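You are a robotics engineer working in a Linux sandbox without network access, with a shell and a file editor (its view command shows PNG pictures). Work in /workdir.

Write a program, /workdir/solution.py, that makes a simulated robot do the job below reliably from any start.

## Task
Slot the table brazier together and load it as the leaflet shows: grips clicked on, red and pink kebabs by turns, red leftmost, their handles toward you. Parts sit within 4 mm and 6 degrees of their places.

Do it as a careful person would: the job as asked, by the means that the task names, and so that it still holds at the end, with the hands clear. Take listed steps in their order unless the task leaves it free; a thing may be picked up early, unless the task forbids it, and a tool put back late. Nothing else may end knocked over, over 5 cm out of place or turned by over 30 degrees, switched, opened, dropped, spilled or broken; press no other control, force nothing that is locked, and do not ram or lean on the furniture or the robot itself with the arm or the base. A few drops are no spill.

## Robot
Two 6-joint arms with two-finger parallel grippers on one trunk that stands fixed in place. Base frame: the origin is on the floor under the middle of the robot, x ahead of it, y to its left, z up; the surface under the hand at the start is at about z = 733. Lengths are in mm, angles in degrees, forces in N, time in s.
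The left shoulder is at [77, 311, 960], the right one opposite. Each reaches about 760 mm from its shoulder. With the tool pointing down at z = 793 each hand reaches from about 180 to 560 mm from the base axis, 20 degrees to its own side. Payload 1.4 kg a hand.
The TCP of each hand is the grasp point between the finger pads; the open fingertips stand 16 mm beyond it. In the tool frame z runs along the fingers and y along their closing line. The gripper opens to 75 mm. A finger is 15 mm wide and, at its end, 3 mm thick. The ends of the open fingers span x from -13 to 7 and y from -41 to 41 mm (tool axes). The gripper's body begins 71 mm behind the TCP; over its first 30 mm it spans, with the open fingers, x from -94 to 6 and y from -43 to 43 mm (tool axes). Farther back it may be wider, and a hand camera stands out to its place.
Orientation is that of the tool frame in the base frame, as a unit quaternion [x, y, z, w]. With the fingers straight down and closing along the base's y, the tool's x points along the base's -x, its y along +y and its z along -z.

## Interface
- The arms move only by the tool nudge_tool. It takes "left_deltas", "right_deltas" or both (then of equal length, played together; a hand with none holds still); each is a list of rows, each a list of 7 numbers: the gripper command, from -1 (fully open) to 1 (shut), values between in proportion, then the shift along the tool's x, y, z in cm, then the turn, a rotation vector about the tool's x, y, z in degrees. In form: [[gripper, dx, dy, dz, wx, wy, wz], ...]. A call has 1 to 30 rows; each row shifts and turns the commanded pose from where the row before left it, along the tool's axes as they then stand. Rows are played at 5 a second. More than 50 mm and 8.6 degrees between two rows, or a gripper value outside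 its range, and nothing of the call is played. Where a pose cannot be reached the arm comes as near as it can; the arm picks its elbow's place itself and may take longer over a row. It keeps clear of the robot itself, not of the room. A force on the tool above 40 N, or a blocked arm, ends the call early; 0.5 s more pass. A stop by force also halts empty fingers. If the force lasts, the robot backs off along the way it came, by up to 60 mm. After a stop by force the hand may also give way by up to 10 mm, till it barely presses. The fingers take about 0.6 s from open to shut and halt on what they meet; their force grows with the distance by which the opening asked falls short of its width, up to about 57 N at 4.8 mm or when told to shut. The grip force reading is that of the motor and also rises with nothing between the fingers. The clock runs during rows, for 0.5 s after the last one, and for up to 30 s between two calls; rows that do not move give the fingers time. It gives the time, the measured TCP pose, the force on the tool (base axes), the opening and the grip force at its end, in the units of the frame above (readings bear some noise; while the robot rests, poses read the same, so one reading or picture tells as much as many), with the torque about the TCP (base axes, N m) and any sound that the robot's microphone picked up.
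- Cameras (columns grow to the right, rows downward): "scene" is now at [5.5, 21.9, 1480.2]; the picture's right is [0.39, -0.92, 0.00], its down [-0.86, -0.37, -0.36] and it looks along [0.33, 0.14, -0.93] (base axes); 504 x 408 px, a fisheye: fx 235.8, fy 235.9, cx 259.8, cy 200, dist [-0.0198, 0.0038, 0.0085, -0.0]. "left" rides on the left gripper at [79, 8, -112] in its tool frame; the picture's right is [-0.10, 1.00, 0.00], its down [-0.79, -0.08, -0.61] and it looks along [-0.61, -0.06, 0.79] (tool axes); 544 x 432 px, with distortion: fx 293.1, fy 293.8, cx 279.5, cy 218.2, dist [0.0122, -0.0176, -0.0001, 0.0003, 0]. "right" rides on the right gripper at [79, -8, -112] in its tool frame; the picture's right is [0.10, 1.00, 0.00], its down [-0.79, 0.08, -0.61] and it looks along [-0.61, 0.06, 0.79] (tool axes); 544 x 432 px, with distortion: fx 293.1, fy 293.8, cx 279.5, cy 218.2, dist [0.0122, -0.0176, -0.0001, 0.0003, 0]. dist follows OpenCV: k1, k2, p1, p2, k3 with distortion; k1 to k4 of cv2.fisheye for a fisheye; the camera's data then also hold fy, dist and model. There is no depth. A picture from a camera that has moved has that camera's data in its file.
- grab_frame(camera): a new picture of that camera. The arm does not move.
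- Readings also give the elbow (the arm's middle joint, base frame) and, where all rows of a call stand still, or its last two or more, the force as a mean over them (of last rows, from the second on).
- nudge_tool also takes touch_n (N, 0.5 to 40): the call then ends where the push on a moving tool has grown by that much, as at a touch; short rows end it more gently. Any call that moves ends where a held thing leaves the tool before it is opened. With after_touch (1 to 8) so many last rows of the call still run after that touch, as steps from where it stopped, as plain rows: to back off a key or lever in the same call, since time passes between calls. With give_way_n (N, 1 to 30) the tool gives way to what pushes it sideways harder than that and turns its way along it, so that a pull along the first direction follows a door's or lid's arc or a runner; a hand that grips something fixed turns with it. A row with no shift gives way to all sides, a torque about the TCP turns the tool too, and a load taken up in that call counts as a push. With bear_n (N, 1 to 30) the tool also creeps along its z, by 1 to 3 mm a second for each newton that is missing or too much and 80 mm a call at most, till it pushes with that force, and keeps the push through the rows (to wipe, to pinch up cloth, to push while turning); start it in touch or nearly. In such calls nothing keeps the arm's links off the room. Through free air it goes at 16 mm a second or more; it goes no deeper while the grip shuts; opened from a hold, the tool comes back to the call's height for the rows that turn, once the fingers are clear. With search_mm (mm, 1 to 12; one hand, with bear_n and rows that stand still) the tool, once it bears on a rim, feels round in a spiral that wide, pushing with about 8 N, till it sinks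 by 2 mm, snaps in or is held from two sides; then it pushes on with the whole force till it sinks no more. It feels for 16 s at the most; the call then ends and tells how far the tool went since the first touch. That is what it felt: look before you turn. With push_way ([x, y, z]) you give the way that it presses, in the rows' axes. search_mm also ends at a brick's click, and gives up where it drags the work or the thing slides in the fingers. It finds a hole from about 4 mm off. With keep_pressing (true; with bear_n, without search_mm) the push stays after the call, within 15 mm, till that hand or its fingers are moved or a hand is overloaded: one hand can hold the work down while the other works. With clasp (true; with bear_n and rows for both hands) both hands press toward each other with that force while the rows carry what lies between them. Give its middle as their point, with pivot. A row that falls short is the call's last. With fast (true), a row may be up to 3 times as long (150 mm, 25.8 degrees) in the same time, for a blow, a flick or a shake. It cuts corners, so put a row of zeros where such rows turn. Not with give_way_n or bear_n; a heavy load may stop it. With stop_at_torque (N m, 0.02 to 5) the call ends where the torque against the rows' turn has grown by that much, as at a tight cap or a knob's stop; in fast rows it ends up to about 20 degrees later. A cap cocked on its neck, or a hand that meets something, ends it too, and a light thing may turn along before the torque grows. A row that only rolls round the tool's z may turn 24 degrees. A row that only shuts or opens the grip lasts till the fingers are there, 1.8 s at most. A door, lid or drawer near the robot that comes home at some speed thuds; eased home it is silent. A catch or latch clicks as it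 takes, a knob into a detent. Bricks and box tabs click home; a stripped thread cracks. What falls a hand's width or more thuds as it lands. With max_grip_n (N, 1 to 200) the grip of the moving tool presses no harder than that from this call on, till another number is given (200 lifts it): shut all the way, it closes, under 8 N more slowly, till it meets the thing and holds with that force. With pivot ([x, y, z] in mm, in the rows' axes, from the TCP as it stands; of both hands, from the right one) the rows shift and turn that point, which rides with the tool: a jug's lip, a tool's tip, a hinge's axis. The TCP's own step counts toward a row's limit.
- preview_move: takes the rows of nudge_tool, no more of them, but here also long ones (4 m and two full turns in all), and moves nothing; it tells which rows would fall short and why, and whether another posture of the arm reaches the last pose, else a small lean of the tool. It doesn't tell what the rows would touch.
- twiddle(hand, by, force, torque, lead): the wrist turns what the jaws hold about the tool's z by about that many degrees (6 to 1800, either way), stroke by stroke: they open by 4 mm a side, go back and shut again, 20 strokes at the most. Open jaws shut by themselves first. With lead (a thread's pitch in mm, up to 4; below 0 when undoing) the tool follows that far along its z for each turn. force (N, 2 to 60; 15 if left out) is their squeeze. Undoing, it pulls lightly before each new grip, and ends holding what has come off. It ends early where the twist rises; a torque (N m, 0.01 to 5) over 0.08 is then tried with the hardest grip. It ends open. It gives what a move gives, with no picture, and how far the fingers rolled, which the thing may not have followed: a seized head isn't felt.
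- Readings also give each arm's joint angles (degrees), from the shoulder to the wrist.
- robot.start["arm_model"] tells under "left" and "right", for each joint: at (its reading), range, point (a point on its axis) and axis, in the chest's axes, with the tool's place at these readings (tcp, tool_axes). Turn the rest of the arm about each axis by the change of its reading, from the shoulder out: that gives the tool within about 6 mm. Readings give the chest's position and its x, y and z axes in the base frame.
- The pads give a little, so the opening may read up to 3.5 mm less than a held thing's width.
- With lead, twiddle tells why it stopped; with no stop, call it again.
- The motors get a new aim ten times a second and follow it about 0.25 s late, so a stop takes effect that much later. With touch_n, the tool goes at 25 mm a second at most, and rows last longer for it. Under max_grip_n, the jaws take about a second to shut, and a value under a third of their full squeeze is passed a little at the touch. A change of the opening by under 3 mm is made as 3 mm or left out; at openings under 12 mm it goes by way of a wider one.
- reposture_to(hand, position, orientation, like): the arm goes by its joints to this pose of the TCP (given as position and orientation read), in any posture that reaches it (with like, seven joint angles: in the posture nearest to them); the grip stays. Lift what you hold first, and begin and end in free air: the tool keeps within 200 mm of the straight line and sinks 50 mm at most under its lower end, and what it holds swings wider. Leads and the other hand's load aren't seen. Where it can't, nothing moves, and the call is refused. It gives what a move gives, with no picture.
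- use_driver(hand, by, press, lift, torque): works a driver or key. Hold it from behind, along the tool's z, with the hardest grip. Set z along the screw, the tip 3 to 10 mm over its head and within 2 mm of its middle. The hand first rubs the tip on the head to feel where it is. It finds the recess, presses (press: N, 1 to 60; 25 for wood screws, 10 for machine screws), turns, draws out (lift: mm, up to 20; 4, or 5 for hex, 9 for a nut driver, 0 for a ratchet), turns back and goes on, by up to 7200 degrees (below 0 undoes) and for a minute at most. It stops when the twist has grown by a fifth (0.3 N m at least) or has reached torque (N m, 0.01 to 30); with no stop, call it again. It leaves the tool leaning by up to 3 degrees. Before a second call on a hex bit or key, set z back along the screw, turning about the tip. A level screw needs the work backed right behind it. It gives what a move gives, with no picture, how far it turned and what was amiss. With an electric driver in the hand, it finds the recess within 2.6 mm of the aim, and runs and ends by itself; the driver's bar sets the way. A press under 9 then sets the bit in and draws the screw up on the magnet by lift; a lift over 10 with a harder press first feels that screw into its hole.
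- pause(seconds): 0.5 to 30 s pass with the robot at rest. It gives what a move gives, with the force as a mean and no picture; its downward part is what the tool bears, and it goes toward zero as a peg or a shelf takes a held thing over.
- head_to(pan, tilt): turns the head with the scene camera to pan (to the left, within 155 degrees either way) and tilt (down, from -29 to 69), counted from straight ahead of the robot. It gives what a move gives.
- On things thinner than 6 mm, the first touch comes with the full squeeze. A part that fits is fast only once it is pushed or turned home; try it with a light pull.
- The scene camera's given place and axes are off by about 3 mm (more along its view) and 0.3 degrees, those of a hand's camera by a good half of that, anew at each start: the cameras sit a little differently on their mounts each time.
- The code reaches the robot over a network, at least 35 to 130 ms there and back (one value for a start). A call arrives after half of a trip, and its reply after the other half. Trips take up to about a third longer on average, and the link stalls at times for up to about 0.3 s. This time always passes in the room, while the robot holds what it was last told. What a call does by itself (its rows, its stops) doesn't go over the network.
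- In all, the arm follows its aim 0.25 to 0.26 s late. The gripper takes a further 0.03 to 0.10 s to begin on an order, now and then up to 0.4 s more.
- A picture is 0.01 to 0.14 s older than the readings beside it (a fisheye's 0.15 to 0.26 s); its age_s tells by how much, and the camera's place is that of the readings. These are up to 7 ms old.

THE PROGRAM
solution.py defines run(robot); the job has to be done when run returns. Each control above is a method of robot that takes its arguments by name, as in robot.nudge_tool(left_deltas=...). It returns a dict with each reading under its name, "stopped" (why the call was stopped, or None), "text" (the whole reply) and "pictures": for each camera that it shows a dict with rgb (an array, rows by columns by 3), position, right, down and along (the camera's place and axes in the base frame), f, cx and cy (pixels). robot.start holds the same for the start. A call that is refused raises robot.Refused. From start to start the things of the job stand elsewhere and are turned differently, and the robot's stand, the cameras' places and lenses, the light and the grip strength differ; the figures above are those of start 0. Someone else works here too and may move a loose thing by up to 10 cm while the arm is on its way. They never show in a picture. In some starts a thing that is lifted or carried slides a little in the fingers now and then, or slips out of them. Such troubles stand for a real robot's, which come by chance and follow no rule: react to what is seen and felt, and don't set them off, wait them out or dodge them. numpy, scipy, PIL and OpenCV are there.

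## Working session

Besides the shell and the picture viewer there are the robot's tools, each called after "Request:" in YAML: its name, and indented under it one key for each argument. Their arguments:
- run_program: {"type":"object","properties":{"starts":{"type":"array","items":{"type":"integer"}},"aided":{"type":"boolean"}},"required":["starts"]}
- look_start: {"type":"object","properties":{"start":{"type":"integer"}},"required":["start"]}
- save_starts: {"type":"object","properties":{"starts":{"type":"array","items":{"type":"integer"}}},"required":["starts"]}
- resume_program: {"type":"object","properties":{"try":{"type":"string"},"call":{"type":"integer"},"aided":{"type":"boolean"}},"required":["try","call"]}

Start 0 reads:
clock: 0.0
left_position: [258.8, 463.4, 995.6]
left_orientation: [-0.002, 1.0, 0.003, -0.003]
left_wrist_force: [-0.2, 0.5, 0.8]
left_torque: [0.0, -0.01, 0.01]
left_grip_width: 75.0
left_gripper_force: 0.1
left_joint angles: [-33.7, 4.6, 0.0, 96.3, 79.1, 90.4, -33.5]
left_elbow: [94.1, 323.0, 1222.9]
right_position: [351.5, -180.2, 951.1]
right_orientation: [-0.003, 1.0, 0.003, 0.002]
right_wrist_force: [-1.1, 0.3, 0.0]
right_torque: [0.01, 0.01, 0.0]
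right_grip_width: 75.0
right_gripper_force: 0.0
right_joint angles: [19.6, 18.5, 0.0, 89.6, 71.7, 89.8, 19.3]
right_elbow: [158.0, -265.0, 1210.0]
chest position: [0.0, -0.1, 960.1]
chest axes: [[1.0, 0.0, 0.0], [0.0, 1.0, 0.0], [0.0, 0.0, 1.0]]
head pan, tilt: [23.1, 68.8]
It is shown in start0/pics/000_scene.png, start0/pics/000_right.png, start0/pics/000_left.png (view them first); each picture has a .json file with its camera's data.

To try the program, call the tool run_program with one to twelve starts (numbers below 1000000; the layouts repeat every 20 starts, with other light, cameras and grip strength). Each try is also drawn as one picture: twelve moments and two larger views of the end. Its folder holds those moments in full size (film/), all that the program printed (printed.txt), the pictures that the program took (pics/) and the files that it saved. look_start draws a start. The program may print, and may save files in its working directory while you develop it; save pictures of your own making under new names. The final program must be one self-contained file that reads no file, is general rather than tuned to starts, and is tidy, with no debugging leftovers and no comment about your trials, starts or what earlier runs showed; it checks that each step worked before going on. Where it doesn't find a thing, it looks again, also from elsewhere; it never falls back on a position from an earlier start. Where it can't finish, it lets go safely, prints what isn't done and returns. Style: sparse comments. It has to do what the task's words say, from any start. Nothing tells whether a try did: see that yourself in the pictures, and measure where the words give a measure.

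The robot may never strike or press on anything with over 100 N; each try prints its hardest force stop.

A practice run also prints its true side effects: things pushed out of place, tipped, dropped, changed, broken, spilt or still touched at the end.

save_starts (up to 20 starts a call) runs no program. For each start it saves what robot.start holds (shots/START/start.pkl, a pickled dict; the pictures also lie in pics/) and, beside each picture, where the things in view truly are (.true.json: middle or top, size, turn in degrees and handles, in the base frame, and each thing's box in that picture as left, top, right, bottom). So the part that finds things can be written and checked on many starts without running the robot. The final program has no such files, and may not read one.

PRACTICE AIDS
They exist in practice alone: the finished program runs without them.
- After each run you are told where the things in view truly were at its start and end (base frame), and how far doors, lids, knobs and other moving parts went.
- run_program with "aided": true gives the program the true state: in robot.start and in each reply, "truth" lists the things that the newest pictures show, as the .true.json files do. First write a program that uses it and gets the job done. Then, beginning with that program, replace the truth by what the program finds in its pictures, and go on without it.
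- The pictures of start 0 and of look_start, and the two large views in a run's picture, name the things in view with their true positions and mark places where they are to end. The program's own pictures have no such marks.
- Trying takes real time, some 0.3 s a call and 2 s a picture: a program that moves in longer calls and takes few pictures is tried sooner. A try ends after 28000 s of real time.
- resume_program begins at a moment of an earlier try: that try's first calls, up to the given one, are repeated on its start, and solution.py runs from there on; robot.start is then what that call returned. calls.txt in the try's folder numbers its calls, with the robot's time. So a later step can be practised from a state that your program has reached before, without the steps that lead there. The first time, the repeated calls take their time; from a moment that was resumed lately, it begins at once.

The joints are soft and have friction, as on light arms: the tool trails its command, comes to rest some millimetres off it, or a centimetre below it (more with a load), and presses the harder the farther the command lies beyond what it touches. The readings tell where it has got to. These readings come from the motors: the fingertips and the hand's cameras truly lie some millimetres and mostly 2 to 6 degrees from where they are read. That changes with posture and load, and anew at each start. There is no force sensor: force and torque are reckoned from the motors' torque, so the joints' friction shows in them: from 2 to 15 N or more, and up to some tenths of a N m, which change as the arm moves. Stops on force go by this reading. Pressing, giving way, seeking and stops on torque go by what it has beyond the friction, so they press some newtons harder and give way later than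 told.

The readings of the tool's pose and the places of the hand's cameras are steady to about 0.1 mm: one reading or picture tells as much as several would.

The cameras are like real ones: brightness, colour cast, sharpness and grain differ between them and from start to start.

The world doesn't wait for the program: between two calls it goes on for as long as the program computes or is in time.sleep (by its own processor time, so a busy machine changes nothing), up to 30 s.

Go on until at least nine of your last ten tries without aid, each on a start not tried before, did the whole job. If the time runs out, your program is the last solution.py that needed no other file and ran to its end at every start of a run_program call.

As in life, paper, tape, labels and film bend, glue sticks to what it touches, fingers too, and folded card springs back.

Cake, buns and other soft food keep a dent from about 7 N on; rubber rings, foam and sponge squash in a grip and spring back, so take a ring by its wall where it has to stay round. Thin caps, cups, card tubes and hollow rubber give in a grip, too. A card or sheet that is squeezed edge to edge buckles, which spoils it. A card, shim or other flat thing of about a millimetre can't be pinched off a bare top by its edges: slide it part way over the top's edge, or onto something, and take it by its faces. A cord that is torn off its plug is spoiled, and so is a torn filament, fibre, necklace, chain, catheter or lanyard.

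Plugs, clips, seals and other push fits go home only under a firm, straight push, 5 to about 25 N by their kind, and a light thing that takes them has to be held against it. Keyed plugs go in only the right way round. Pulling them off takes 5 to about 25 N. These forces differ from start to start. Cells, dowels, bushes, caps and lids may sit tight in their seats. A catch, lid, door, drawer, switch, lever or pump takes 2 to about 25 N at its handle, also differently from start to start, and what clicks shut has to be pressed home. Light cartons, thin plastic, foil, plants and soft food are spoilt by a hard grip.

```bash
cd /workdir; ls -laR . | head -50; cat start0/pics/*.json; nproc; free -g; python3 -c "import cv2, scipy, numpy; print(cv2.__version__, scipy.__version__, numpy.__version__)"; pip list 2>/dev/null | head -50
```

```text
.:
total 16
drwxr-xr-x  4 agent agent 4096 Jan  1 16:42 .
drwxr-xr-x 22 root  root  4096 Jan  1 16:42 ..
drwxr-xr-x  2 agent agent 4096 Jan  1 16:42 pics
drwxr-xr-x  3 agent agent 4096 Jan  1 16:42 start0

./pics:
total 8
drwxr-xr-x 2 agent agent 4096 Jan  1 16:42 .
drwxr-xr-x 4 agent agent 4096 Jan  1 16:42 ..

./start0:
total 12
drwxr-xr-x 3 agent agent 4096 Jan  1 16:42 .
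drwxr-xr-x 4 agent agent 4096 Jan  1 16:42 ..
drwxr-xr-x 2 agent agent 4096 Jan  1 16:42 pics

./start0/pics:
total 948
drwxr-xr-x 2 agent agent   4096 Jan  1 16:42 .
drwxr-xr-x 3 agent agent   4096 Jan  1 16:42 ..
-rw-r--r-- 1 agent agent    276 Jan  1  1970 000_left.json
-rw-r--r-- 1 agent agent 273781 Jan  1  1970 000_left.png
-rw-r--r-- 1 agent agent    275 Jan  1  1970 000_right.json
-rw-r--r-- 1 agent agent 326698 Jan  1  1970 000_right.png
-rw-r--r-- 1 agent agent    263 Jan  1  1970 000_scene.json
-rw-r--r-- 1 agent agent 347458 Jan  1  1970 000_scene.png
{"position": [180.2, 470.1, 1106.7], "right": [0.0934, 0.9957, 0.0037], "down": [0.7911, -0.0765, 0.6069], "along": [0.6045, -0.0537, -0.7948], "f": 293.1, "cx": 279.5, "cy": 218.2, "fy": 293.8, "dist": [0.0122, -0.0176, -0.0001, 0.0003, 0], "model": "radial", "age_s": 0.041}{"position": [272.1, -188.6, 1063.0], "right": [-0.1027, 0.9947, 0.0043], "down": [0.7853, 0.0784, 0.6142], "along": [0.6106, 0.0665, -0.7892], "f": 293.1, "cx": 279.5, "cy": 218.2, "fy": 293.8, "dist": [0.0122, -0.0176, -0.0001, 0.0003, 0], "model": "radial", "age_s": 0.03}{"position": [5.5, 21.9, 1480.2], "right": [0.3919, -0.92, 0.0], "down": [-0.8575, -0.3653, -0.3624], "along": [0.3334, 0.142, -0.932], "f": 235.8, "cx": 259.8, "cy": 200.0, "fy": 235.9, "dist": [-0.0198, 0.0038, 0.0085, -0.0], "model": "fisheye", "age_s": 0.176}2
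               total        used        free      shared  buff/cache   available
Mem:               3           0           3           0           0           3
Swap:              0           0           0
4.12.0 1.16.1 2.3.5
```

View /workdir/start0/pics/000_scene.png

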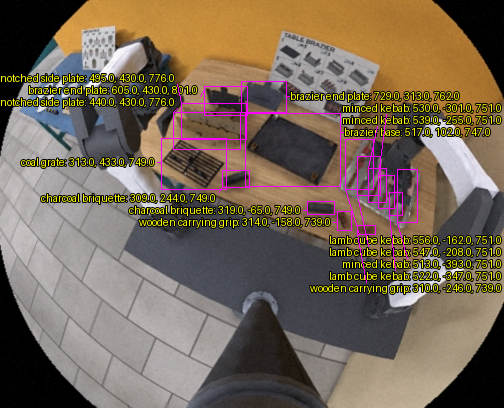

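View /workdir/start0/pics/000_right.png

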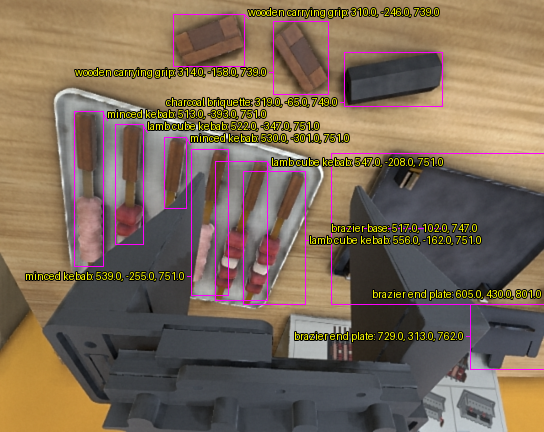

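View /workdir/start0/pics/000_left.png

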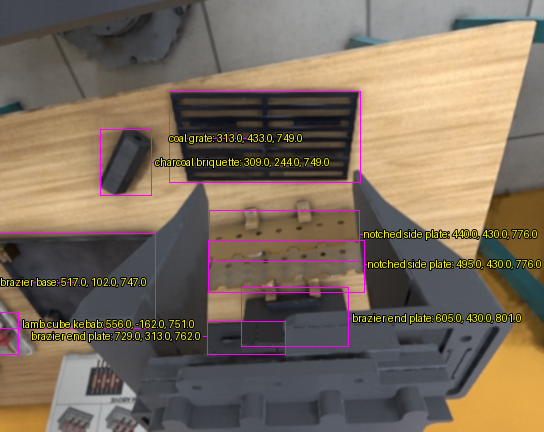

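Request:
save_starts:
  starts: [0,1,2,3,4,5,6,7,8,9,10,11,12,13,14,15,16,17,18,19]

```text
shots/0: start.pkl, pics/000_scene.true.json, pics/000_right.true.json, pics/000_left.true.json
shots/1: start.pkl, pics/000_scene.true.json, pics/000_right.true.json, pics/000_left.true.json
shots/2: start.pkl, pics/000_scene.true.json, pics/000_right.true.json, pics/000_left.true.json
shots/3: start.pkl, pics/000_scene.true.json, pics/000_right.true.json, pics/000_left.true.json
shots/4: start.pkl, pics/000_scene.true.json, pics/000_right.true.json, pics/000_left.true.json
shots/5: start.pkl, pics/000_scene.true.json, pics/000_right.true.json, pics/000_left.true.json
shots/6: start.pkl, pics/000_scene.true.json, pics/000_right.true.json, pics/000_left.true.json
shots/7: start.pkl, pics/000_scene.true.json, pics/000_right.true.json, pics/000_left.true.json
shots/8: start.pkl, pics/000_scene.true.json, pics/000_right.true.json, pics/000_left.true.json
shots/9: start.pkl, pics/000_scene.true.json, pics/000_right.true.json, pics/000_left.true.json
shots/10: start.pkl, pics/000_scene.true.json, pics/000_right.true.json, pics/000_left.true.json
shots/11: start.pkl, pics/000_scene.true.json, pics/000_right.true.json, pics/000_left.true.json
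shots/12: start.pkl, pics/000_scene.true.json, pics/000_right.true.json, pics/000_left.true.json
shots/13: start.pkl, pics/000_scene.true.json, pics/000_right.true.json, pics/000_left.true.json
shots/14: start.pkl, pics/000_scene.true.json, pics/000_right.true.json, pics/000_left.true.json
shots/15: start.pkl, pics/000_scene.true.json, pics/000_right.true.json, pics/000_left.true.json
shots/16: start.pkl, pics/000_scene.true.json, pics/000_right.true.json, pics/000_left.true.json
shots/17: start.pkl, pics/000_scene.true.json, pics/000_right.true.json, pics/000_left.true.json
shots/18: start.pkl, pics/000_scene.true.json, pics/000_right.true.json, pics/000_left.true.json
shots/19: start.pkl, pics/000_scene.true.json, pics/000_right.true.json, pics/000_left.true.json
```

Request:
look_start:
  start: 1

```text
clock: 0.0
left_position: [272.3, 26.5, 952.3]
left_orientation: [0.003, 1.0, 0.003, 0.001]
left_wrist_force: [-1.1, 1.4, 0.7]
left_torque: [0.01, 0.0, 0.0]
left_grip_width: 75.0
left_gripper_force: 0.0
left_joint angles: [47.0, 23.1, 0.0, 82.9, 74.1, 90.3, 46.7]
left_elbow: [143.8, 208.9, 1203.2]
right_position: [203.1, -518.1, 987.2]
right_orientation: [0.003, 1.0, -0.005, -0.001]
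right_wrist_force: [-0.2, 0.0, 0.3]
right_torque: [0.0, 0.02, 0.01]
right_grip_width: 75.0
right_gripper_force: 0.0
right_joint angles: [-49.1, 3.0, 0.0, 99.9, 76.7, 90.4, -48.9]
right_elbow: [81.9, -325.1, 1224.1]
chest position: [-0.0, 0.1, 960.1]
chest axes: [[1.0, 0.0, 0.0], [0.0, 1.0, 0.0], [0.0, 0.0, 1.0]]
head pan, tilt: [-4.6, 68.8]
pictures: runs/002_start1/pics/000_scene.png, runs/002_start1/pics/000_right.png, runs/002_start1/pics/000_left.png
```

```bash
cd /workdir; cat shots/0/pics/000_scene.true.json; echo; python3 -c "
import pickle
d=pickle.load(open('shots/0/start.pkl','rb'))
for k,v in d.items():
    if k=='pictures':
        for c,p in v.items(): print(c,{a:(b if a!='rgb' else b.shape) for a,b in p.items()})
    else: print(k,v)
"; ls shots/0/pics
```

```text
{"time_s": 0.0, "things": [{"name": "brazier base", "centre": [517.0, 102.0, 747.0], "size": [300.0, 205.0, 29.0], "yaw": -98.0, "tilt": 0, "foot_top_z": [733.0, 762.0], "box": [245, 113, 340, 186]}, {"name": "brazier end plate", "centre": [729.0, 313.0, 762.0], "size": [180.0, 32.0, 125.0], "yaw": 85.0, "tilt": 64, "foot_top_z": [720.0, 804.0], "box": [241, 81, 286, 112]}, {"name": "notched side plate", "centre": [440.0, 430.0, 776.0], "size": [280.0, 3.0, 75.0], "yaw": -90.0, "tilt": 0, "foot_top_z": [739.0, 814.0], "box": [173, 112, 240, 149]}, {"name": "brazier end plate", "centre": [605.0, 430.0, 801.0], "size": [180.0, 32.0, 125.0], "yaw": -90.0, "tilt": 0, "foot_top_z": [739.0, 864.0], "box": [204, 86, 247, 115]}, {"name": "notched side plate", "centre": [495.0, 430.0, 776.0], "size": [280.0, 3.0, 75.0], "yaw": -90.0, "tilt": 0, "foot_top_z": [739.0, 814.0], "box": [181, 103, 246, 139]}, {"name": "coal grate", "centre": [313.0, 433.0, 749.0], "size": [229.0, 118.0, 32.0], "yaw": 81.0, "tilt":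 0, "foot_top_z": [733.0, 765.0], "box": [161, 138, 226, 189]}, {"name": "charcoal briquette", "centre": [309.0, 244.0, 749.0], "size": [86.0, 36.0, 31.0], "yaw": 134.0, "tilt": 0, "foot_top_z": [733.0, 764.0], "box": [222, 170, 249, 187]}, {"name": "charcoal briquette", "centre": [319.0, -65.0, 749.0], "size": [86.0, 36.0, 31.0], "yaw": 107.0, "tilt": 0, "foot_top_z": [733.0, 764.0], "box": [307, 201, 334, 214]}, {"name": "lamb cube kebab", "centre": [556.0, -162.0, 751.0], "size": [28.0, 250.0, 28.0], "yaw": -100.0, "tilt": 0, "foot_top_z": [737.0, 765.0], "box": [345, 139, 373, 189]}, {"name": "minced kebab", "centre": [539.0, -255.0, 751.0], "size": [28.0, 250.0, 28.0], "yaw": -100.0, "tilt": 0, "foot_top_z": [737.0, 765.0], "box": [368, 168, 386, 202]}, {"name": "lamb cube kebab", "centre": [547.0, -208.0, 751.0], "size": [28.0, 250.0, 28.0], "yaw": -100.0, "tilt": 0, "foot_top_z": [737.0, 765.0], "box": [357, 156, 380, 195]}, {"name": "minced kebab", "centre": [513.0, -393.0, 751.0], "size": [28.0, 250.0, 28.0], "yaw": -100.0, "tilt": 0, "foot_top_z": [737.0, 765.0], "box": [397, 169, 417, 222]}, {"name": "lamb cube kebab", "centre": [522.0, -347.0, 751.0], "size": [28.0, 250.0, 28.0], "yaw": -100.0, "tilt": 0, "foot_top_z": [737.0, 765.0], "box": [389, 192, 402, 215]}, {"name": "minced kebab", "centre": [530.0, -301.0, 751.0], "size": [28.0, 250.0, 28.0], "yaw": -100.0, "tilt": 0, "foot_top_z": [737.0, 765.0], "box": [378, 175, 394, 208]}, {"name": "wooden carrying grip", "centre": [314.0, -158.0, 739.0], "size": [60.0, 13.0, 26.0], "yaw": 44.0, "tilt": 90, "foot_top_z": [733.0, 746.0], "box": [337, 211, 351, 230]}, {"name": "wooden carrying grip", "centre": [310.0, -246.0, 739.0], "size": [60.0, 13.0, 26.0], "yaw": 115.0, "tilt": 90, "foot_top_z": [733.0, 746.0],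 "box": [357, 225, 375, 234]}]}
stopped None
text clock: 0.0
left_position: [258.8, 463.4, 995.6]
left_orientation: [-0.002, 1.0, 0.003, -0.003]
left_wrist_force: [-0.2, 0.5, 0.8]
left_torque: [0.0, -0.01, 0.01]
left_grip_width: 75.0
left_gripper_force: 0.1
left_joint angles: [-33.7, 4.6, 0.0, 96.3, 79.1, 90.4, -33.5]
left_elbow: [94.1, 323.0, 1222.9]
right_position: [351.5, -180.2, 951.1]
right_orientation: [-0.003, 1.0, 0.003, 0.002]
right_wrist_force: [-1.1, 0.3, 0.0]
right_torque: [0.01, 0.01, 0.0]
right_grip_width: 75.0
right_gripper_force: 0.0
right_joint angles: [19.6, 18.5, 0.0, 89.6, 71.7, 89.8, 19.3]
right_elbow: [158.0, -265.0, 1210.0]
chest position: [0.0, -0.1, 960.1]
chest axes: [[1.0, 0.0, 0.0], [0.0, 1.0, 0.0], [0.0, 0.0, 1.0]]
head pan, tilt: [23.1, 68.8]
clock 0.0
left_position [258.8, 463.4, 995.6]
left_orientation [-0.002, 1.0, 0.003, -0.003]
left_wrist_force [-0.2, 0.5, 0.8]
left_torque [0.0, -0.01, 0.01]
left_grip_width 75.0
left_gripper_force 0.1
left_joint angles [-33.7, 4.6, 0.0, 96.3, 79.1, 90.4, -33.5]
left_elbow [94.1, 323.0, 1222.9]
right_position [351.5, -180.2, 951.1]
right_orientation [-0.003, 1.0, 0.003, 0.002]
right_wrist_force [-1.1, 0.3, 0.0]
right_torque [0.01, 0.01, 0.0]
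right_grip_width 75.0
right_gripper_force 0.0
right_joint angles [19.6, 18.5, 0.0, 89.6, 71.7, 89.8, 19.3]
right_elbow [158.0, -265.0, 1210.0]
chest position [0.0, -0.1, 960.1]
chest axes [[1.0, 0.0, 0.0], [0.0, 1.0, 0.0], [0.0, 0.0, 1.0]]
head pan, tilt [23.1, 68.8]
scene {'position': array([   5.5,   21.9, 1480.2]), 'right': array([ 0.3919, -0.92  ,  0.    ]), 'down': array([-0.8575, -0.3653, -0.3624]), 'along': array([ 0.3334,  0.142 , -0.932 ]), 'f': 235.8, 'cx': 259.8, 'cy': 200.0, 'fy': 235.9, 'dist': array([-0.0198,  0.0038,  0.0085, -0.    ]), 'model': 'fisheye', 'age_s': 0.176, 'rgb': (408, 504, 3)}
right {'position': array([ 272.1, -188.6, 1063. ]), 'right': array([-0.1027,  0.9947,  0.0043]), 'down': array([0.7853, 0.0784, 0.6142]), 'along': array([ 0.6106,  0.0665, -0.7892]), 'f': 293.1, 'cx': 279.5, 'cy': 218.2, 'fy': 293.8, 'dist': array([ 0.0122, -0.0176, -0.0001,  0.0003,  0.    ]), 'model': 'radial', 'age_s': 0.03, 'rgb': (432, 544, 3)}
left {'position': array([ 180.2,  470.1, 1106.7]), 'right': array([0.0934, 0.9957, 0.0037]), 'down': array([ 0.7911, -0.0765,  0.6069]), 'along': array([ 0.6045, -0.0537, -0.7948]), 'f': 293.1, 'cx': 279.5, 'cy': 218.2, 'fy': 293.8, 'dist': array([ 0.0122, -0.0176, -0.0001,  0.0003,  0.    ]), 'model': 'radial', 'age_s': 0.041, 'rgb': (432, 544, 3)}
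arm_model {'left': {'at': [-33.72, 4.6, 0.0, 96.34, 79.15, 90.41, -33.51], 'range': [[-148.0, 173.0], [-88.0, 118.0], [0.0, 0.0], [2.0, 175.0], [-88.0, 88.0], [2.0, 178.0], [-118.0, 118.0]], 'point': [[60.0, 300.0, -40.9], [76.6, 311.1, 0.0], [76.6, 311.1, 0.0], [94.3, 322.8, 263.1], [303.8, 462.7, 275.6], [336.5, 484.6, 201.5], [303.5, 462.8, 166.3]], 'axis': [[0.0, 0.0, -1.0], [-0.5552, 0.8317, 0.0], [0.0, 0.0, 0.0], [-0.5552, 0.8317, 0.0], [-0.5552, 0.8317, 0.0], [0.8317, 0.5552, -0.0015], [0.0052, -0.005, 1.0]], 'slides': [False, False, False, False, False, False, False], 'tcp': [258.8, 463.3, 35.5], 'tool_axes': [[-1.0, -0.0037, 0.0052], [-0.0036, 1.0, 0.0051], [-0.0052, 0.005, -1.0]]}, 'right': {'at': [19.57, 18.46, 0.0, 89.59, 71.68, 89.76, 19.29], 'range': [[-148.0, 173.0], [-88.0, 118.0], [0.0, 0.0], [2.0, 175.0], [-88.0, 88.0], [2.0, 178.0], [-118.0, 118.0]], 'point': [[60.0, -300.0, -40.9], [78.8, -293.3, 0.0], [78.8, -293.3, 0.0], [157.6, -265.3, 250.4], [394.6, -181.0, 231.5], [432.2, -167.7, 157.7], [395.1, -180.7, 122.2]], 'axis': [[0.0, 0.0, 1.0], [-0.3349, 0.9422, 0.0], [0.0, 0.0, 0.0], [-0.3349, 0.9422, 0.0], [-0.3349, 0.9422, 0.0], [-0.9422, -0.3349, -0.0047], [0.003, 0.0056, -1.0]], 'slides': [False, False, False, False, False, False, False], 'tcp': [351.5, -180.2, -8.9], 'tool_axes': [[-1.0, -0.0049, -0.003], [-0.0049, 1.0, 0.0056], [0.003, 0.0056, -1.0]]}}
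000_left.json
000_left.png
000_left.true.json
000_right.json
000_right.png
000_right.true.json
000_scene.json
000_scene.png
000_scene.true.json
```

View /workdir/runs/002_start1/pics/000_scene.png

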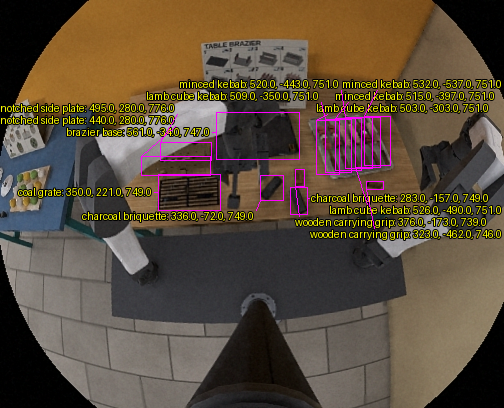

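```bash
cd /workdir; python3 -c "
import json,pickle
for s in range(20):
    th={}
    for c in ['scene','left','right']:
        for t in json.load(open(f'shots/{s}/pics/000_{c}.true.json'))['things']:
            th[(t['name'],tuple(t['centre']))]=t
    d=pickle.load(open(f'shots/{s}/start.pkl','rb'))
    print('---',s,d['left_position'],d['right_position'],d['head pan, tilt'],d['chest position'], d['pictures']['scene']['position'])
    for k in sorted(th):
        t=th[k]
        print('  ',t['name'],t['centre'],t['size'],t['yaw'],t['tilt'],t['foot_top_z'],{a:b for a,b in t.items() if a not in ['name','centre','size','yaw','tilt','foot_top_z','box']} or '')
" > truths.txt; head -150 truths.txt
```

```text
--- 0 [258.8, 463.4, 995.6] [351.5, -180.2, 951.1] [23.1, 68.8] [0.0, -0.1, 960.1] [   5.5   21.9 1480.2]
   brazier base [517.0, 102.0, 747.0] [300.0, 205.0, 29.0] -98.0 0 [733.0, 762.0] 
   brazier end plate [605.0, 430.0, 801.0] [180.0, 32.0, 125.0] -90.0 0 [739.0, 864.0] 
   brazier end plate [729.0, 313.0, 762.0] [180.0, 32.0, 125.0] 85.0 64 [720.0, 804.0] 
   charcoal briquette [309.0, 244.0, 749.0] [86.0, 36.0, 31.0] 134.0 0 [733.0, 764.0] 
   charcoal briquette [319.0, -65.0, 749.0] [86.0, 36.0, 31.0] 107.0 0 [733.0, 764.0] 
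   coal grate [313.0, 433.0, 749.0] [229.0, 118.0, 32.0] 81.0 0 [733.0, 765.0] 
   lamb cube kebab [522.0, -347.0, 751.0] [28.0, 250.0, 28.0] -100.0 0 [737.0, 765.0] 
   lamb cube kebab [547.0, -208.0, 751.0] [28.0, 250.0, 28.0] -100.0 0 [737.0, 765.0] 
   lamb cube kebab [556.0, -162.0, 751.0] [28.0, 250.0, 28.0] -100.0 0 [737.0, 765.0] 
   minced kebab [513.0, -393.0, 751.0] [28.0, 250.0, 28.0] -100.0 0 [737.0, 765.0] 
   minced kebab [530.0, -301.0, 751.0] [28.0, 250.0, 28.0] -100.0 0 [737.0, 765.0] 
   minced kebab [539.0, -255.0, 751.0] [28.0, 250.0, 28.0] -100.0 0 [737.0, 765.0] 
   notched side plate [440.0, 430.0, 776.0] [280.0, 3.0, 75.0] -90.0 0 [739.0, 814.0] 
   notched side plate [495.0, 430.0, 776.0] [280.0, 3.0, 75.0] -90.0 0 [739.0, 814.0] 
   wooden carrying grip [310.0, -246.0, 739.0] [60.0, 13.0, 26.0] 115.0 90 [733.0, 746.0] 
   wooden carrying grip [314.0, -158.0, 739.0] [60.0, 13.0, 26.0] 44.0 90 [733.0, 746.0] 
--- 1 [272.3, 26.5, 952.3] [203.1, -518.1, 987.2] [-4.6, 68.8] [-0.0, 0.1, 960.1] [   9.7   -4.5 1480.1]
   brazier base [561.0, -34.0, 747.0] [300.0, 205.0, 29.0] 95.0 0 [733.0, 762.0] 
   brazier end plate [550.0, 280.0, 801.0] [180.0, 32.0, 125.0] -90.0 0 [739.0, 864.0] 
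   brazier end plate [642.0, 371.0, 745.0] [180.0, 32.0, 125.0] -62.0 98 [721.0, 769.0] 
   charcoal briquette [283.0, -157.0, 749.0] [86.0, 36.0, 31.0] -166.0 0 [733.0, 764.0] 
   charcoal briquette [336.0, -72.0, 749.0] [86.0, 36.0, 31.0] 138.0 0 [733.0, 764.0] 
   coal grate [350.0, 221.0, 749.0] [229.0, 118.0, 32.0] -89.0 0 [733.0, 765.0] 
   lamb cube kebab [503.0, -303.0, 751.0] [28.0, 250.0, 28.0] -83.0 0 [737.0, 765.0] 
   lamb cube kebab [509.0, -350.0, 751.0] [28.0, 250.0, 28.0] -83.0 0 [737.0, 765.0] 
   lamb cube kebab [526.0, -490.0, 751.0] [28.0, 250.0, 28.0] -83.0 0 [737.0, 765.0] 
   minced kebab [515.0, -397.0, 751.0] [28.0, 250.0, 28.0] -83.0 0 [737.0, 765.0] 
   minced kebab [520.0, -443.0, 751.0] [28.0, 250.0, 28.0] -83.0 0 [737.0, 765.0] 
   minced kebab [532.0, -537.0, 751.0] [28.0, 250.0, 28.0] -83.0 0 [737.0, 765.0] 
   notched side plate [440.0, 280.0, 776.0] [280.0, 3.0, 75.0] -90.0 0 [739.0, 814.0] 
   notched side plate [495.0, 280.0, 776.0] [280.0, 3.0, 75.0] -90.0 0 [739.0, 814.0] 
   wooden carrying grip [323.0, -462.0, 746.0] [60.0, 13.0, 26.0] -102.0 0 [733.0, 759.0] 
   wooden carrying grip [376.0, -173.0, 739.0] [60.0, 13.0, 26.0] -2.0 90 [733.0, 746.0] 
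--- 2 [292.8, 409.1, 984.3] [376.5, -256.9, 951.4] [13.7, 68.8] [-0.0, -0.2, 960.0] [   8.4   13.2 1480.2]
   brazier base [454.0, 22.0, 747.0] [300.0, 205.0, 29.0] -91.0 0 [733.0, 762.0] 
   brazier end plate [500.0, 330.0, 801.0] [180.0, 32.0, 125.0] -90.0 0 [739.0, 864.0] 
   brazier end plate [630.0, 291.0, 750.0] [180.0, 32.0, 125.0] 16.0 99 [714.0, 786.0] 
   charcoal briquette [251.0, -118.0, 749.0] [86.0, 36.0, 31.0] 87.0 0 [733.0, 764.0] 
   charcoal briquette [255.0, -1.0, 749.0] [86.0, 36.0, 31.0] -130.0 0 [733.0, 764.0] 
   coal grate [290.0, 341.0, 749.0] [229.0, 118.0, 32.0] 95.0 0 [733.0, 765.0] 
   lamb cube kebab [434.0, -199.0, 751.0] [28.0, 250.0, 28.0] -84.0 0 [737.0, 765.0] 
   lamb cube kebab [439.0, -246.0, 751.0] [28.0, 250.0, 28.0] -84.0 0 [737.0, 765.0] 
   lamb cube kebab [453.0, -386.0, 751.0] [28.0, 250.0, 28.0] -84.0 0 [737.0, 765.0] 
   minced kebab [444.0, -293.0, 751.0] [28.0, 250.0, 28.0] -84.0 0 [737.0, 765.0] 
   minced kebab [449.0, -340.0, 751.0] [28.0, 250.0, 28.0] -84.0 0 [737.0, 765.0] 
   minced kebab [458.0, -433.0, 751.0] [28.0, 250.0, 28.0] -84.0 0 [737.0, 765.0] 
   notched side plate [390.0, 330.0, 776.0] [280.0, 3.0, 75.0] -90.0 0 [739.0, 814.0] 
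   notched side plate [445.0, 330.0, 776.0] [280.0, 3.0, 75.0] -90.0 0 [739.0, 814.0] 
   wooden carrying grip [236.0, -213.0, 739.0] [60.0, 13.0, 26.0] -39.0 90 [733.0, 746.0] 
   wooden carrying grip [243.0, -406.0, 746.0] [60.0, 13.0, 26.0] -109.0 0 [733.0, 759.0] 
--- 3 [261.8, 456.7, 1013.8] [323.8, -528.5, 951.3] [30.4, 52.5] [-0.1, 0.1, 960.0] [  18.4   37.8 1498.9]
   brazier base [513.0, 92.0, 747.0] [300.0, 205.0, 29.0] -85.0 0 [733.0, 762.0] 
   brazier end plate [550.0, 430.0, 801.0] [180.0, 32.0, 125.0] -90.0 0 [739.0, 864.0] 
   brazier end plate [753.0, 436.0, 744.0] [180.0, 32.0, 125.0] 102.0 99 [719.0, 770.0] 
   charcoal briquette [292.0, 153.0, 749.0] [86.0, 36.0, 31.0] -103.0 0 [733.0, 764.0] 
   charcoal briquette [337.0, -21.0, 749.0] [86.0, 36.0, 31.0] 74.0 0 [733.0, 764.0] 
   coal grate [336.0, 510.0, 749.0] [229.0, 118.0, 32.0] -81.0 0 [733.0, 765.0] 
   lamb cube kebab [519.0, -354.0, 751.0] [28.0, 250.0, 28.0] -92.0 0 [737.0, 765.0] 
   lamb cube kebab [524.0, -213.0, 751.0] [28.0, 250.0, 28.0] -92.0 0 [737.0, 765.0] 
   lamb cube kebab [525.0, -166.0, 751.0] [28.0, 250.0, 28.0] -92.0 0 [737.0, 765.0] 
   minced kebab [518.0, -401.0, 751.0] [28.0, 250.0, 28.0] -92.0 0 [737.0, 765.0] 
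   minced kebab [521.0, -307.0, 751.0] [28.0, 250.0, 28.0] -92.0 0 [737.0, 765.0] 
   minced kebab [522.0, -260.0, 751.0] [28.0, 250.0, 28.0] -92.0 0 [737.0, 765.0] 
   notched side plate [440.0, 430.0, 776.0] [280.0, 3.0, 75.0] -90.0 0 [739.0, 814.0] 
   notched side plate [495.0, 430.0, 776.0] [280.0, 3.0, 75.0] -90.0 0 [739.0, 814.0] 
   wooden carrying grip [293.0, -122.0, 739.0] [60.0, 13.0, 26.0] -77.0 90 [733.0, 746.0] 
   wooden carrying grip [299.0, -209.0, 739.0] [60.0, 13.0, 26.0] 103.0 90 [733.0, 746.0] 
--- 4 [291.9, 164.5, 1008.0] [357.8, -165.1, 951.2] [17.1, 68.8] [-0.1, -0.1, 960.0] [   7.4   16.4 1480.2]
   brazier base [465.0, 123.0, 747.0] [300.0, 205.0, 29.0] -91.0 0 [733.0, 762.0] 
   brazier end plate [500.0, 430.0, 801.0] [180.0, 32.0, 125.0] -90.0 0 [739.0, 864.0] 
   brazier end plate [630.0, 481.0, 746.0] [180.0, 32.0, 125.0] -94.0 95 [725.0, 768.0] 
   charcoal briquette [272.0, 39.0, 749.0] [86.0, 36.0, 31.0] 71.0 0 [733.0, 764.0] 
   charcoal briquette [315.0, 184.0, 749.0] [86.0, 36.0, 31.0] 100.0 0 [733.0, 764.0] 
   coal grate [283.0, 442.0, 749.0] [229.0, 118.0, 32.0] 91.0 0 [733.0, 765.0] 
   lamb cube kebab [420.0, -329.0, 751.0] [28.0, 250.0, 28.0] -103.0 0 [737.0, 765.0] 
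   lamb cube kebab [452.0, -192.0, 751.0] [28.0, 250.0, 28.0] -103.0 0 [737.0, 765.0] 
   lamb cube kebab [463.0, -146.0, 751.0] [28.0, 250.0, 28.0] -103.0 0 [737.0, 765.0] 
   minced kebab [409.0, -375.0, 751.0] [28.0, 250.0, 28.0] -103.0 0 [737.0, 765.0] 
   minced kebab [430.0, -283.0, 751.0] [28.0, 250.0, 28.0] -103.0 0 [737.0, 765.0] 
   minced kebab [441.0, -237.0, 751.0] [28.0, 250.0, 28.0] -103.0 0 [737.0, 765.0] 
   notched side plate [390.0, 430.0, 776.0] [280.0, 3.0, 75.0] -90.0 0 [739.0, 814.0] 
   notched side plate [445.0, 430.0, 776.0] [280.0, 3.0, 75.0] -90.0 0 [739.0, 814.0] 
   wooden carrying grip [216.0, -277.0, 739.0] [60.0, 13.0, 26.0] 103.0 90 [733.0, 746.0] 
   wooden carrying grip [223.0, -168.0, 739.0] [60.0, 13.0, 26.0] 86.0 90 [733.0, 746.0] 
--- 5 [270.6, 34.4, 950.9] [341.3, -261.3, 951.1] [10.0, 68.8] [-0.1, 0.1, 960.0] [   9.1    9.8 1480.2]
   brazier base [483.0, -2.0, 747.0] [300.0, 205.0, 29.0] -91.0 0 [733.0, 762.0] 
   brazier end plate [550.0, 330.0, 801.0] [180.0, 32.0, 125.0] -90.0 0 [739.0, 864.0] 
   brazier end plate [671.0, 305.0, 745.0] [180.0, 32.0, 125.0] -112.0 98 [721.0, 769.0] 
   charcoal briquette [294.0, -56.0, 749.0] [86.0, 36.0, 31.0] -149.0 0 [733.0, 764.0] 
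   charcoal briquette [307.0, 209.0, 749.0] [86.0, 36.0, 31.0] -43.0 0 [733.0, 764.0] 
   coal grate [337.0, 457.0, 749.0] [229.0, 118.0, 32.0] 88.0 0 [733.0, 765.0] 
   lamb cube kebab [477.0, -258.0, 751.0] [28.0, 250.0, 28.0] -81.0 0 [737.0, 765.0] 
   lamb cube kebab [484.0, -305.0, 751.0] [28.0, 250.0, 28.0] -81.0 0 [737.0, 765.0] 
   lamb cube kebab [507.0, -444.0, 751.0] [28.0, 250.0, 28.0] -81.0 0 [737.0, 765.0] 
   minced kebab [492.0, -351.0, 751.0] [28.0, 250.0, 28.0] -81.0 0 [737.0, 765.0] 
   minced kebab [499.0, -398.0, 751.0] [28.0, 250.0, 28.0] -81.0 0 [737.0, 765.0] 
   minced kebab [514.0, -490.0, 751.0] [28.0, 250.0, 28.0] -81.0 0 [737.0, 765.0] 
   notched side plate [440.0, 330.0, 776.0] [280.0, 3.0, 75.0] -90.0 0 [739.0, 814.0] 
   notched side plate [495.0, 330.0, 776.0] [280.0, 3.0, 75.0] -90.0 0 [739.0, 814.0] 
   wooden carrying grip [276.0, -195.0, 739.0] [60.0, 13.0, 26.0] -100.0 90 [733.0, 746.0] 
   wooden carrying grip [298.0, -383.0, 739.0] [60.0, 13.0, 26.0] -98.0 90 [733.0, 746.0] 
--- 6 [306.9, 134.3, 993.7] [358.7, -165.6, 951.2] [4.6, 55.7] [0.3, -0.1, 960.0] [  25.2    5.8 1494.8]
   brazier base [488.0, 82.0, 747.0] [300.0, 205.0, 29.0] -91.0 0 [733.0, 762.0] 
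   brazier end plate [500.0, 430.0, 801.0] [180.0, 32.0, 125.0] -90.0 0 [739.0, 864.0] 
   brazier end plate [601.0, 370.0, 750.0] [180.0, 32.0, 125.0] 76.0 104 [718.0, 782.0] 
   charcoal briquette [249.0, 109.0, 749.0] [86.0, 36.0, 31.0] -126.0 0 [733.0, 764.0] 
   charcoal briquette [279.0, 224.0, 749.0] [86.0, 36.0, 31.0] -100.0 0 [733.0, 764.0] 
   coal grate [287.0, 454.0, 749.0] [229.0, 118.0, 32.0] -91.0 0 [733.0, 765.0] 
   lamb cube kebab [445.0, -338.0, 751.0] [28.0, 250.0, 28.0] -91.0 0 [737.0, 765.0] 
   lamb cube kebab [448.0, -197.0, 751.0] [28.0, 250.0, 28.0] -91.0 0 [737.0, 765.0] 
   lamb cube kebab [448.0, -150.0, 751.0] [28.0, 250.0, 28.0] -91.0 0 [737.0, 765.0] 
   minced kebab [445.0, -385.0, 751.0] [28.0, 250.0, 28.0] -91.0 0 [737.0, 765.0] 
   minced kebab [446.0, -291.0, 751.0] [28.0, 250.0, 28.0] -91.0 0 [737.0, 765.0] 
   minced kebab [447.0, -244.0, 751.0] [28.0, 250.0, 28.0] -91.0 0 [737.0, 765.0] 
   notched side plate [390.0, 430.0, 776.0] [280.0, 3.0, 75.0] -90.0 0 [739.0, 814.0] 
   notched side plate [445.0, 430.0, 776.0] [280.0, 3.0, 75.0] -90.0 0 [739.0, 814.0] 
   wooden carrying grip [217.0, -283.0, 739.0] [60.0, 13.0, 26.0] -33.0 90 [733.0, 746.0] 
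   wooden carrying grip [291.0, -44.0, 739.0] [60.0, 13.0, 26.0] -136.0 90 [733.0, 746.0] 
--- 7 [327.0, 223.0, 952.1] [284.1, -429.0, 983.7] [1.1, 68.8] [0.1, -0.0, 960.0] [9.9000e+00 1.0000e+00 1.4802e+03]
   brazier base [487.0, 194.0, 747.0] [300.0, 205.0, 29.0] -178.0 0 [733.0, 762.0] 
   brazier end plate [500.0, 480.0, 801.0] [180.0, 32.0, 125.0] -90.0 0 [739.0, 864.0] 
   brazier end plate [555.0, 480.0, 801.0] [180.0, 32.0, 125.0] -90.0 0 [739.0, 864.0] 
   charcoal briquette [242.0, 286.0, 749.0] [86.0, 36.0, 31.0] 60.0 0 [733.0, 764.0] 
   charcoal briquette [286.0, 174.0, 749.0] [86.0, 36.0, 31.0] -96.0 0 [733.0, 764.0] 
   coal grate [267.0, 498.0, 749.0] [229.0, 118.0, 32.0] -84.0 0 [733.0, 765.0] 
   lamb cube kebab [429.0, -104.0, 751.0] [28.0, 250.0, 28.0] -73.0 0 [737.0, 765.0] 
   lamb cube kebab [443.0, -149.0, 751.0] [28.0, 250.0, 28.0] -73.0 0 [737.0, 765.0] 
   lamb cube kebab [483.0, -284.0, 751.0] [28.0, 250.0, 28.0] -73.0 0 [737.0, 765.0] 
   minced kebab [456.0, -194.0, 751.0] [28.0, 250.0, 28.0] -73.0 0 [737.0, 765.0] 
   minced kebab [469.0, -239.0, 751.0] [28.0, 250.0, 28.0] -73.0 0 [737.0, 765.0] 
   minced kebab [496.0, -329.0, 751.0] [28.0, 250.0, 28.0] -73.0 0 [737.0, 765.0] 
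   notched side plate [390.0, 480.0, 776.0] [280.0, 3.0, 75.0] -90.0 0 [739.0, 814.0] 
   notched side plate [445.0, 480.0, 776.0] [280.0, 3.0, 75.0] -90.0 0 [739.0, 814.0] 
   wooden carrying grip [235.0, -214.0, 739.0] [60.0, 13.0, 26.0] 100.0 90 [733.0, 746.0] 
   wooden carrying grip [275.0, 77.0, 739.0] [60.0, 13.0, 26.0] 93.0 90 [733.0, 746.0] 
--- 8 [279.4, 432.4, 977.5] [356.2, -169.7, 951.1] [13.3, 49.0] [-0.1, 0.0, 960.1] [  29.8   17.9 1503.4]
   brazier base [519.0, 0.0, 747.0] [300.0, 205.0, 29.0] -78.0 0 [733.0, 762.0] 
   brazier end plate [550.0, 330.0, 801.0] [180.0, 32.0, 125.0] -90.0 0 [739.0, 864.0] 
   brazier end plate [668.0, 365.0, 745.0] [180.0, 32.0, 125.0] -57.0 98 [721.0, 769.0] 
   charcoal briquette [316.0, 22.0, 749.0] [86.0, 36.0, 31.0] 86.0 0 [733.0, 764.0] 
   charcoal briquette [328.0, 198.0, 749.0] [86.0, 36.0, 31.0] 99.0 0 [733.0, 764.0] 
   coal grate [346.0, 384.0, 749.0] [229.0, 118.0, 32.0] -87.0 0 [733.0, 765.0] 
   lamb cube kebab [503.0, -451.0, 751.0] [28.0, 250.0, 28.0] -100.0 0 [737.0, 765.0] 
   lamb cube kebab [527.0, -312.0, 751.0] [28.0, 250.0, 28.0] -100.0 0 [737.0, 765.0] 
   lamb cube kebab [535.0, -266.0, 751.0] [28.0, 250.0, 28.0] -100.0 0 [737.0, 765.0] 
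   minced kebab [496.0, -497.0, 751.0] [28.0, 250.0, 28.0] -100.0 0 [737.0, 765.0] 
   minced kebab [511.0, -405.0, 751.0] [28.0, 250.0, 28.0] -100.0 0 [737.0, 765.0] 
   minced kebab [519.0, -358.0, 751.0] [28.0, 250.0, 28.0] -100.0 0 [737.0, 765.0] 
   notched side plate [440.0, 330.0, 776.0] [280.0, 3.0, 75.0] -90.0 0 [739.0, 814.0] 
```

```bash
cd /workdir; mkdir -p v; python3 -c "
import cv2,numpy as np
for g in range(5):
    ims=[]
    for s in range(g*4,g*4+4):
        im=cv2.imread(f'shots/{s}/pics/000_scene.png')[10:260,60:480]
        im=cv2.resize(im,None,fx=2.2,fy=2.2,interpolation=cv2.INTER_CUBIC)
        cv2.putText(im,str(s),(10,30),0,1,(0,255,0),2)
        ims.append(im)
    cv2.imwrite(f'v/m{g}.png',np.vstack([np.hstack(ims[:2]),np.hstack(ims[2:])]))
"
```

```text
(no output)
```

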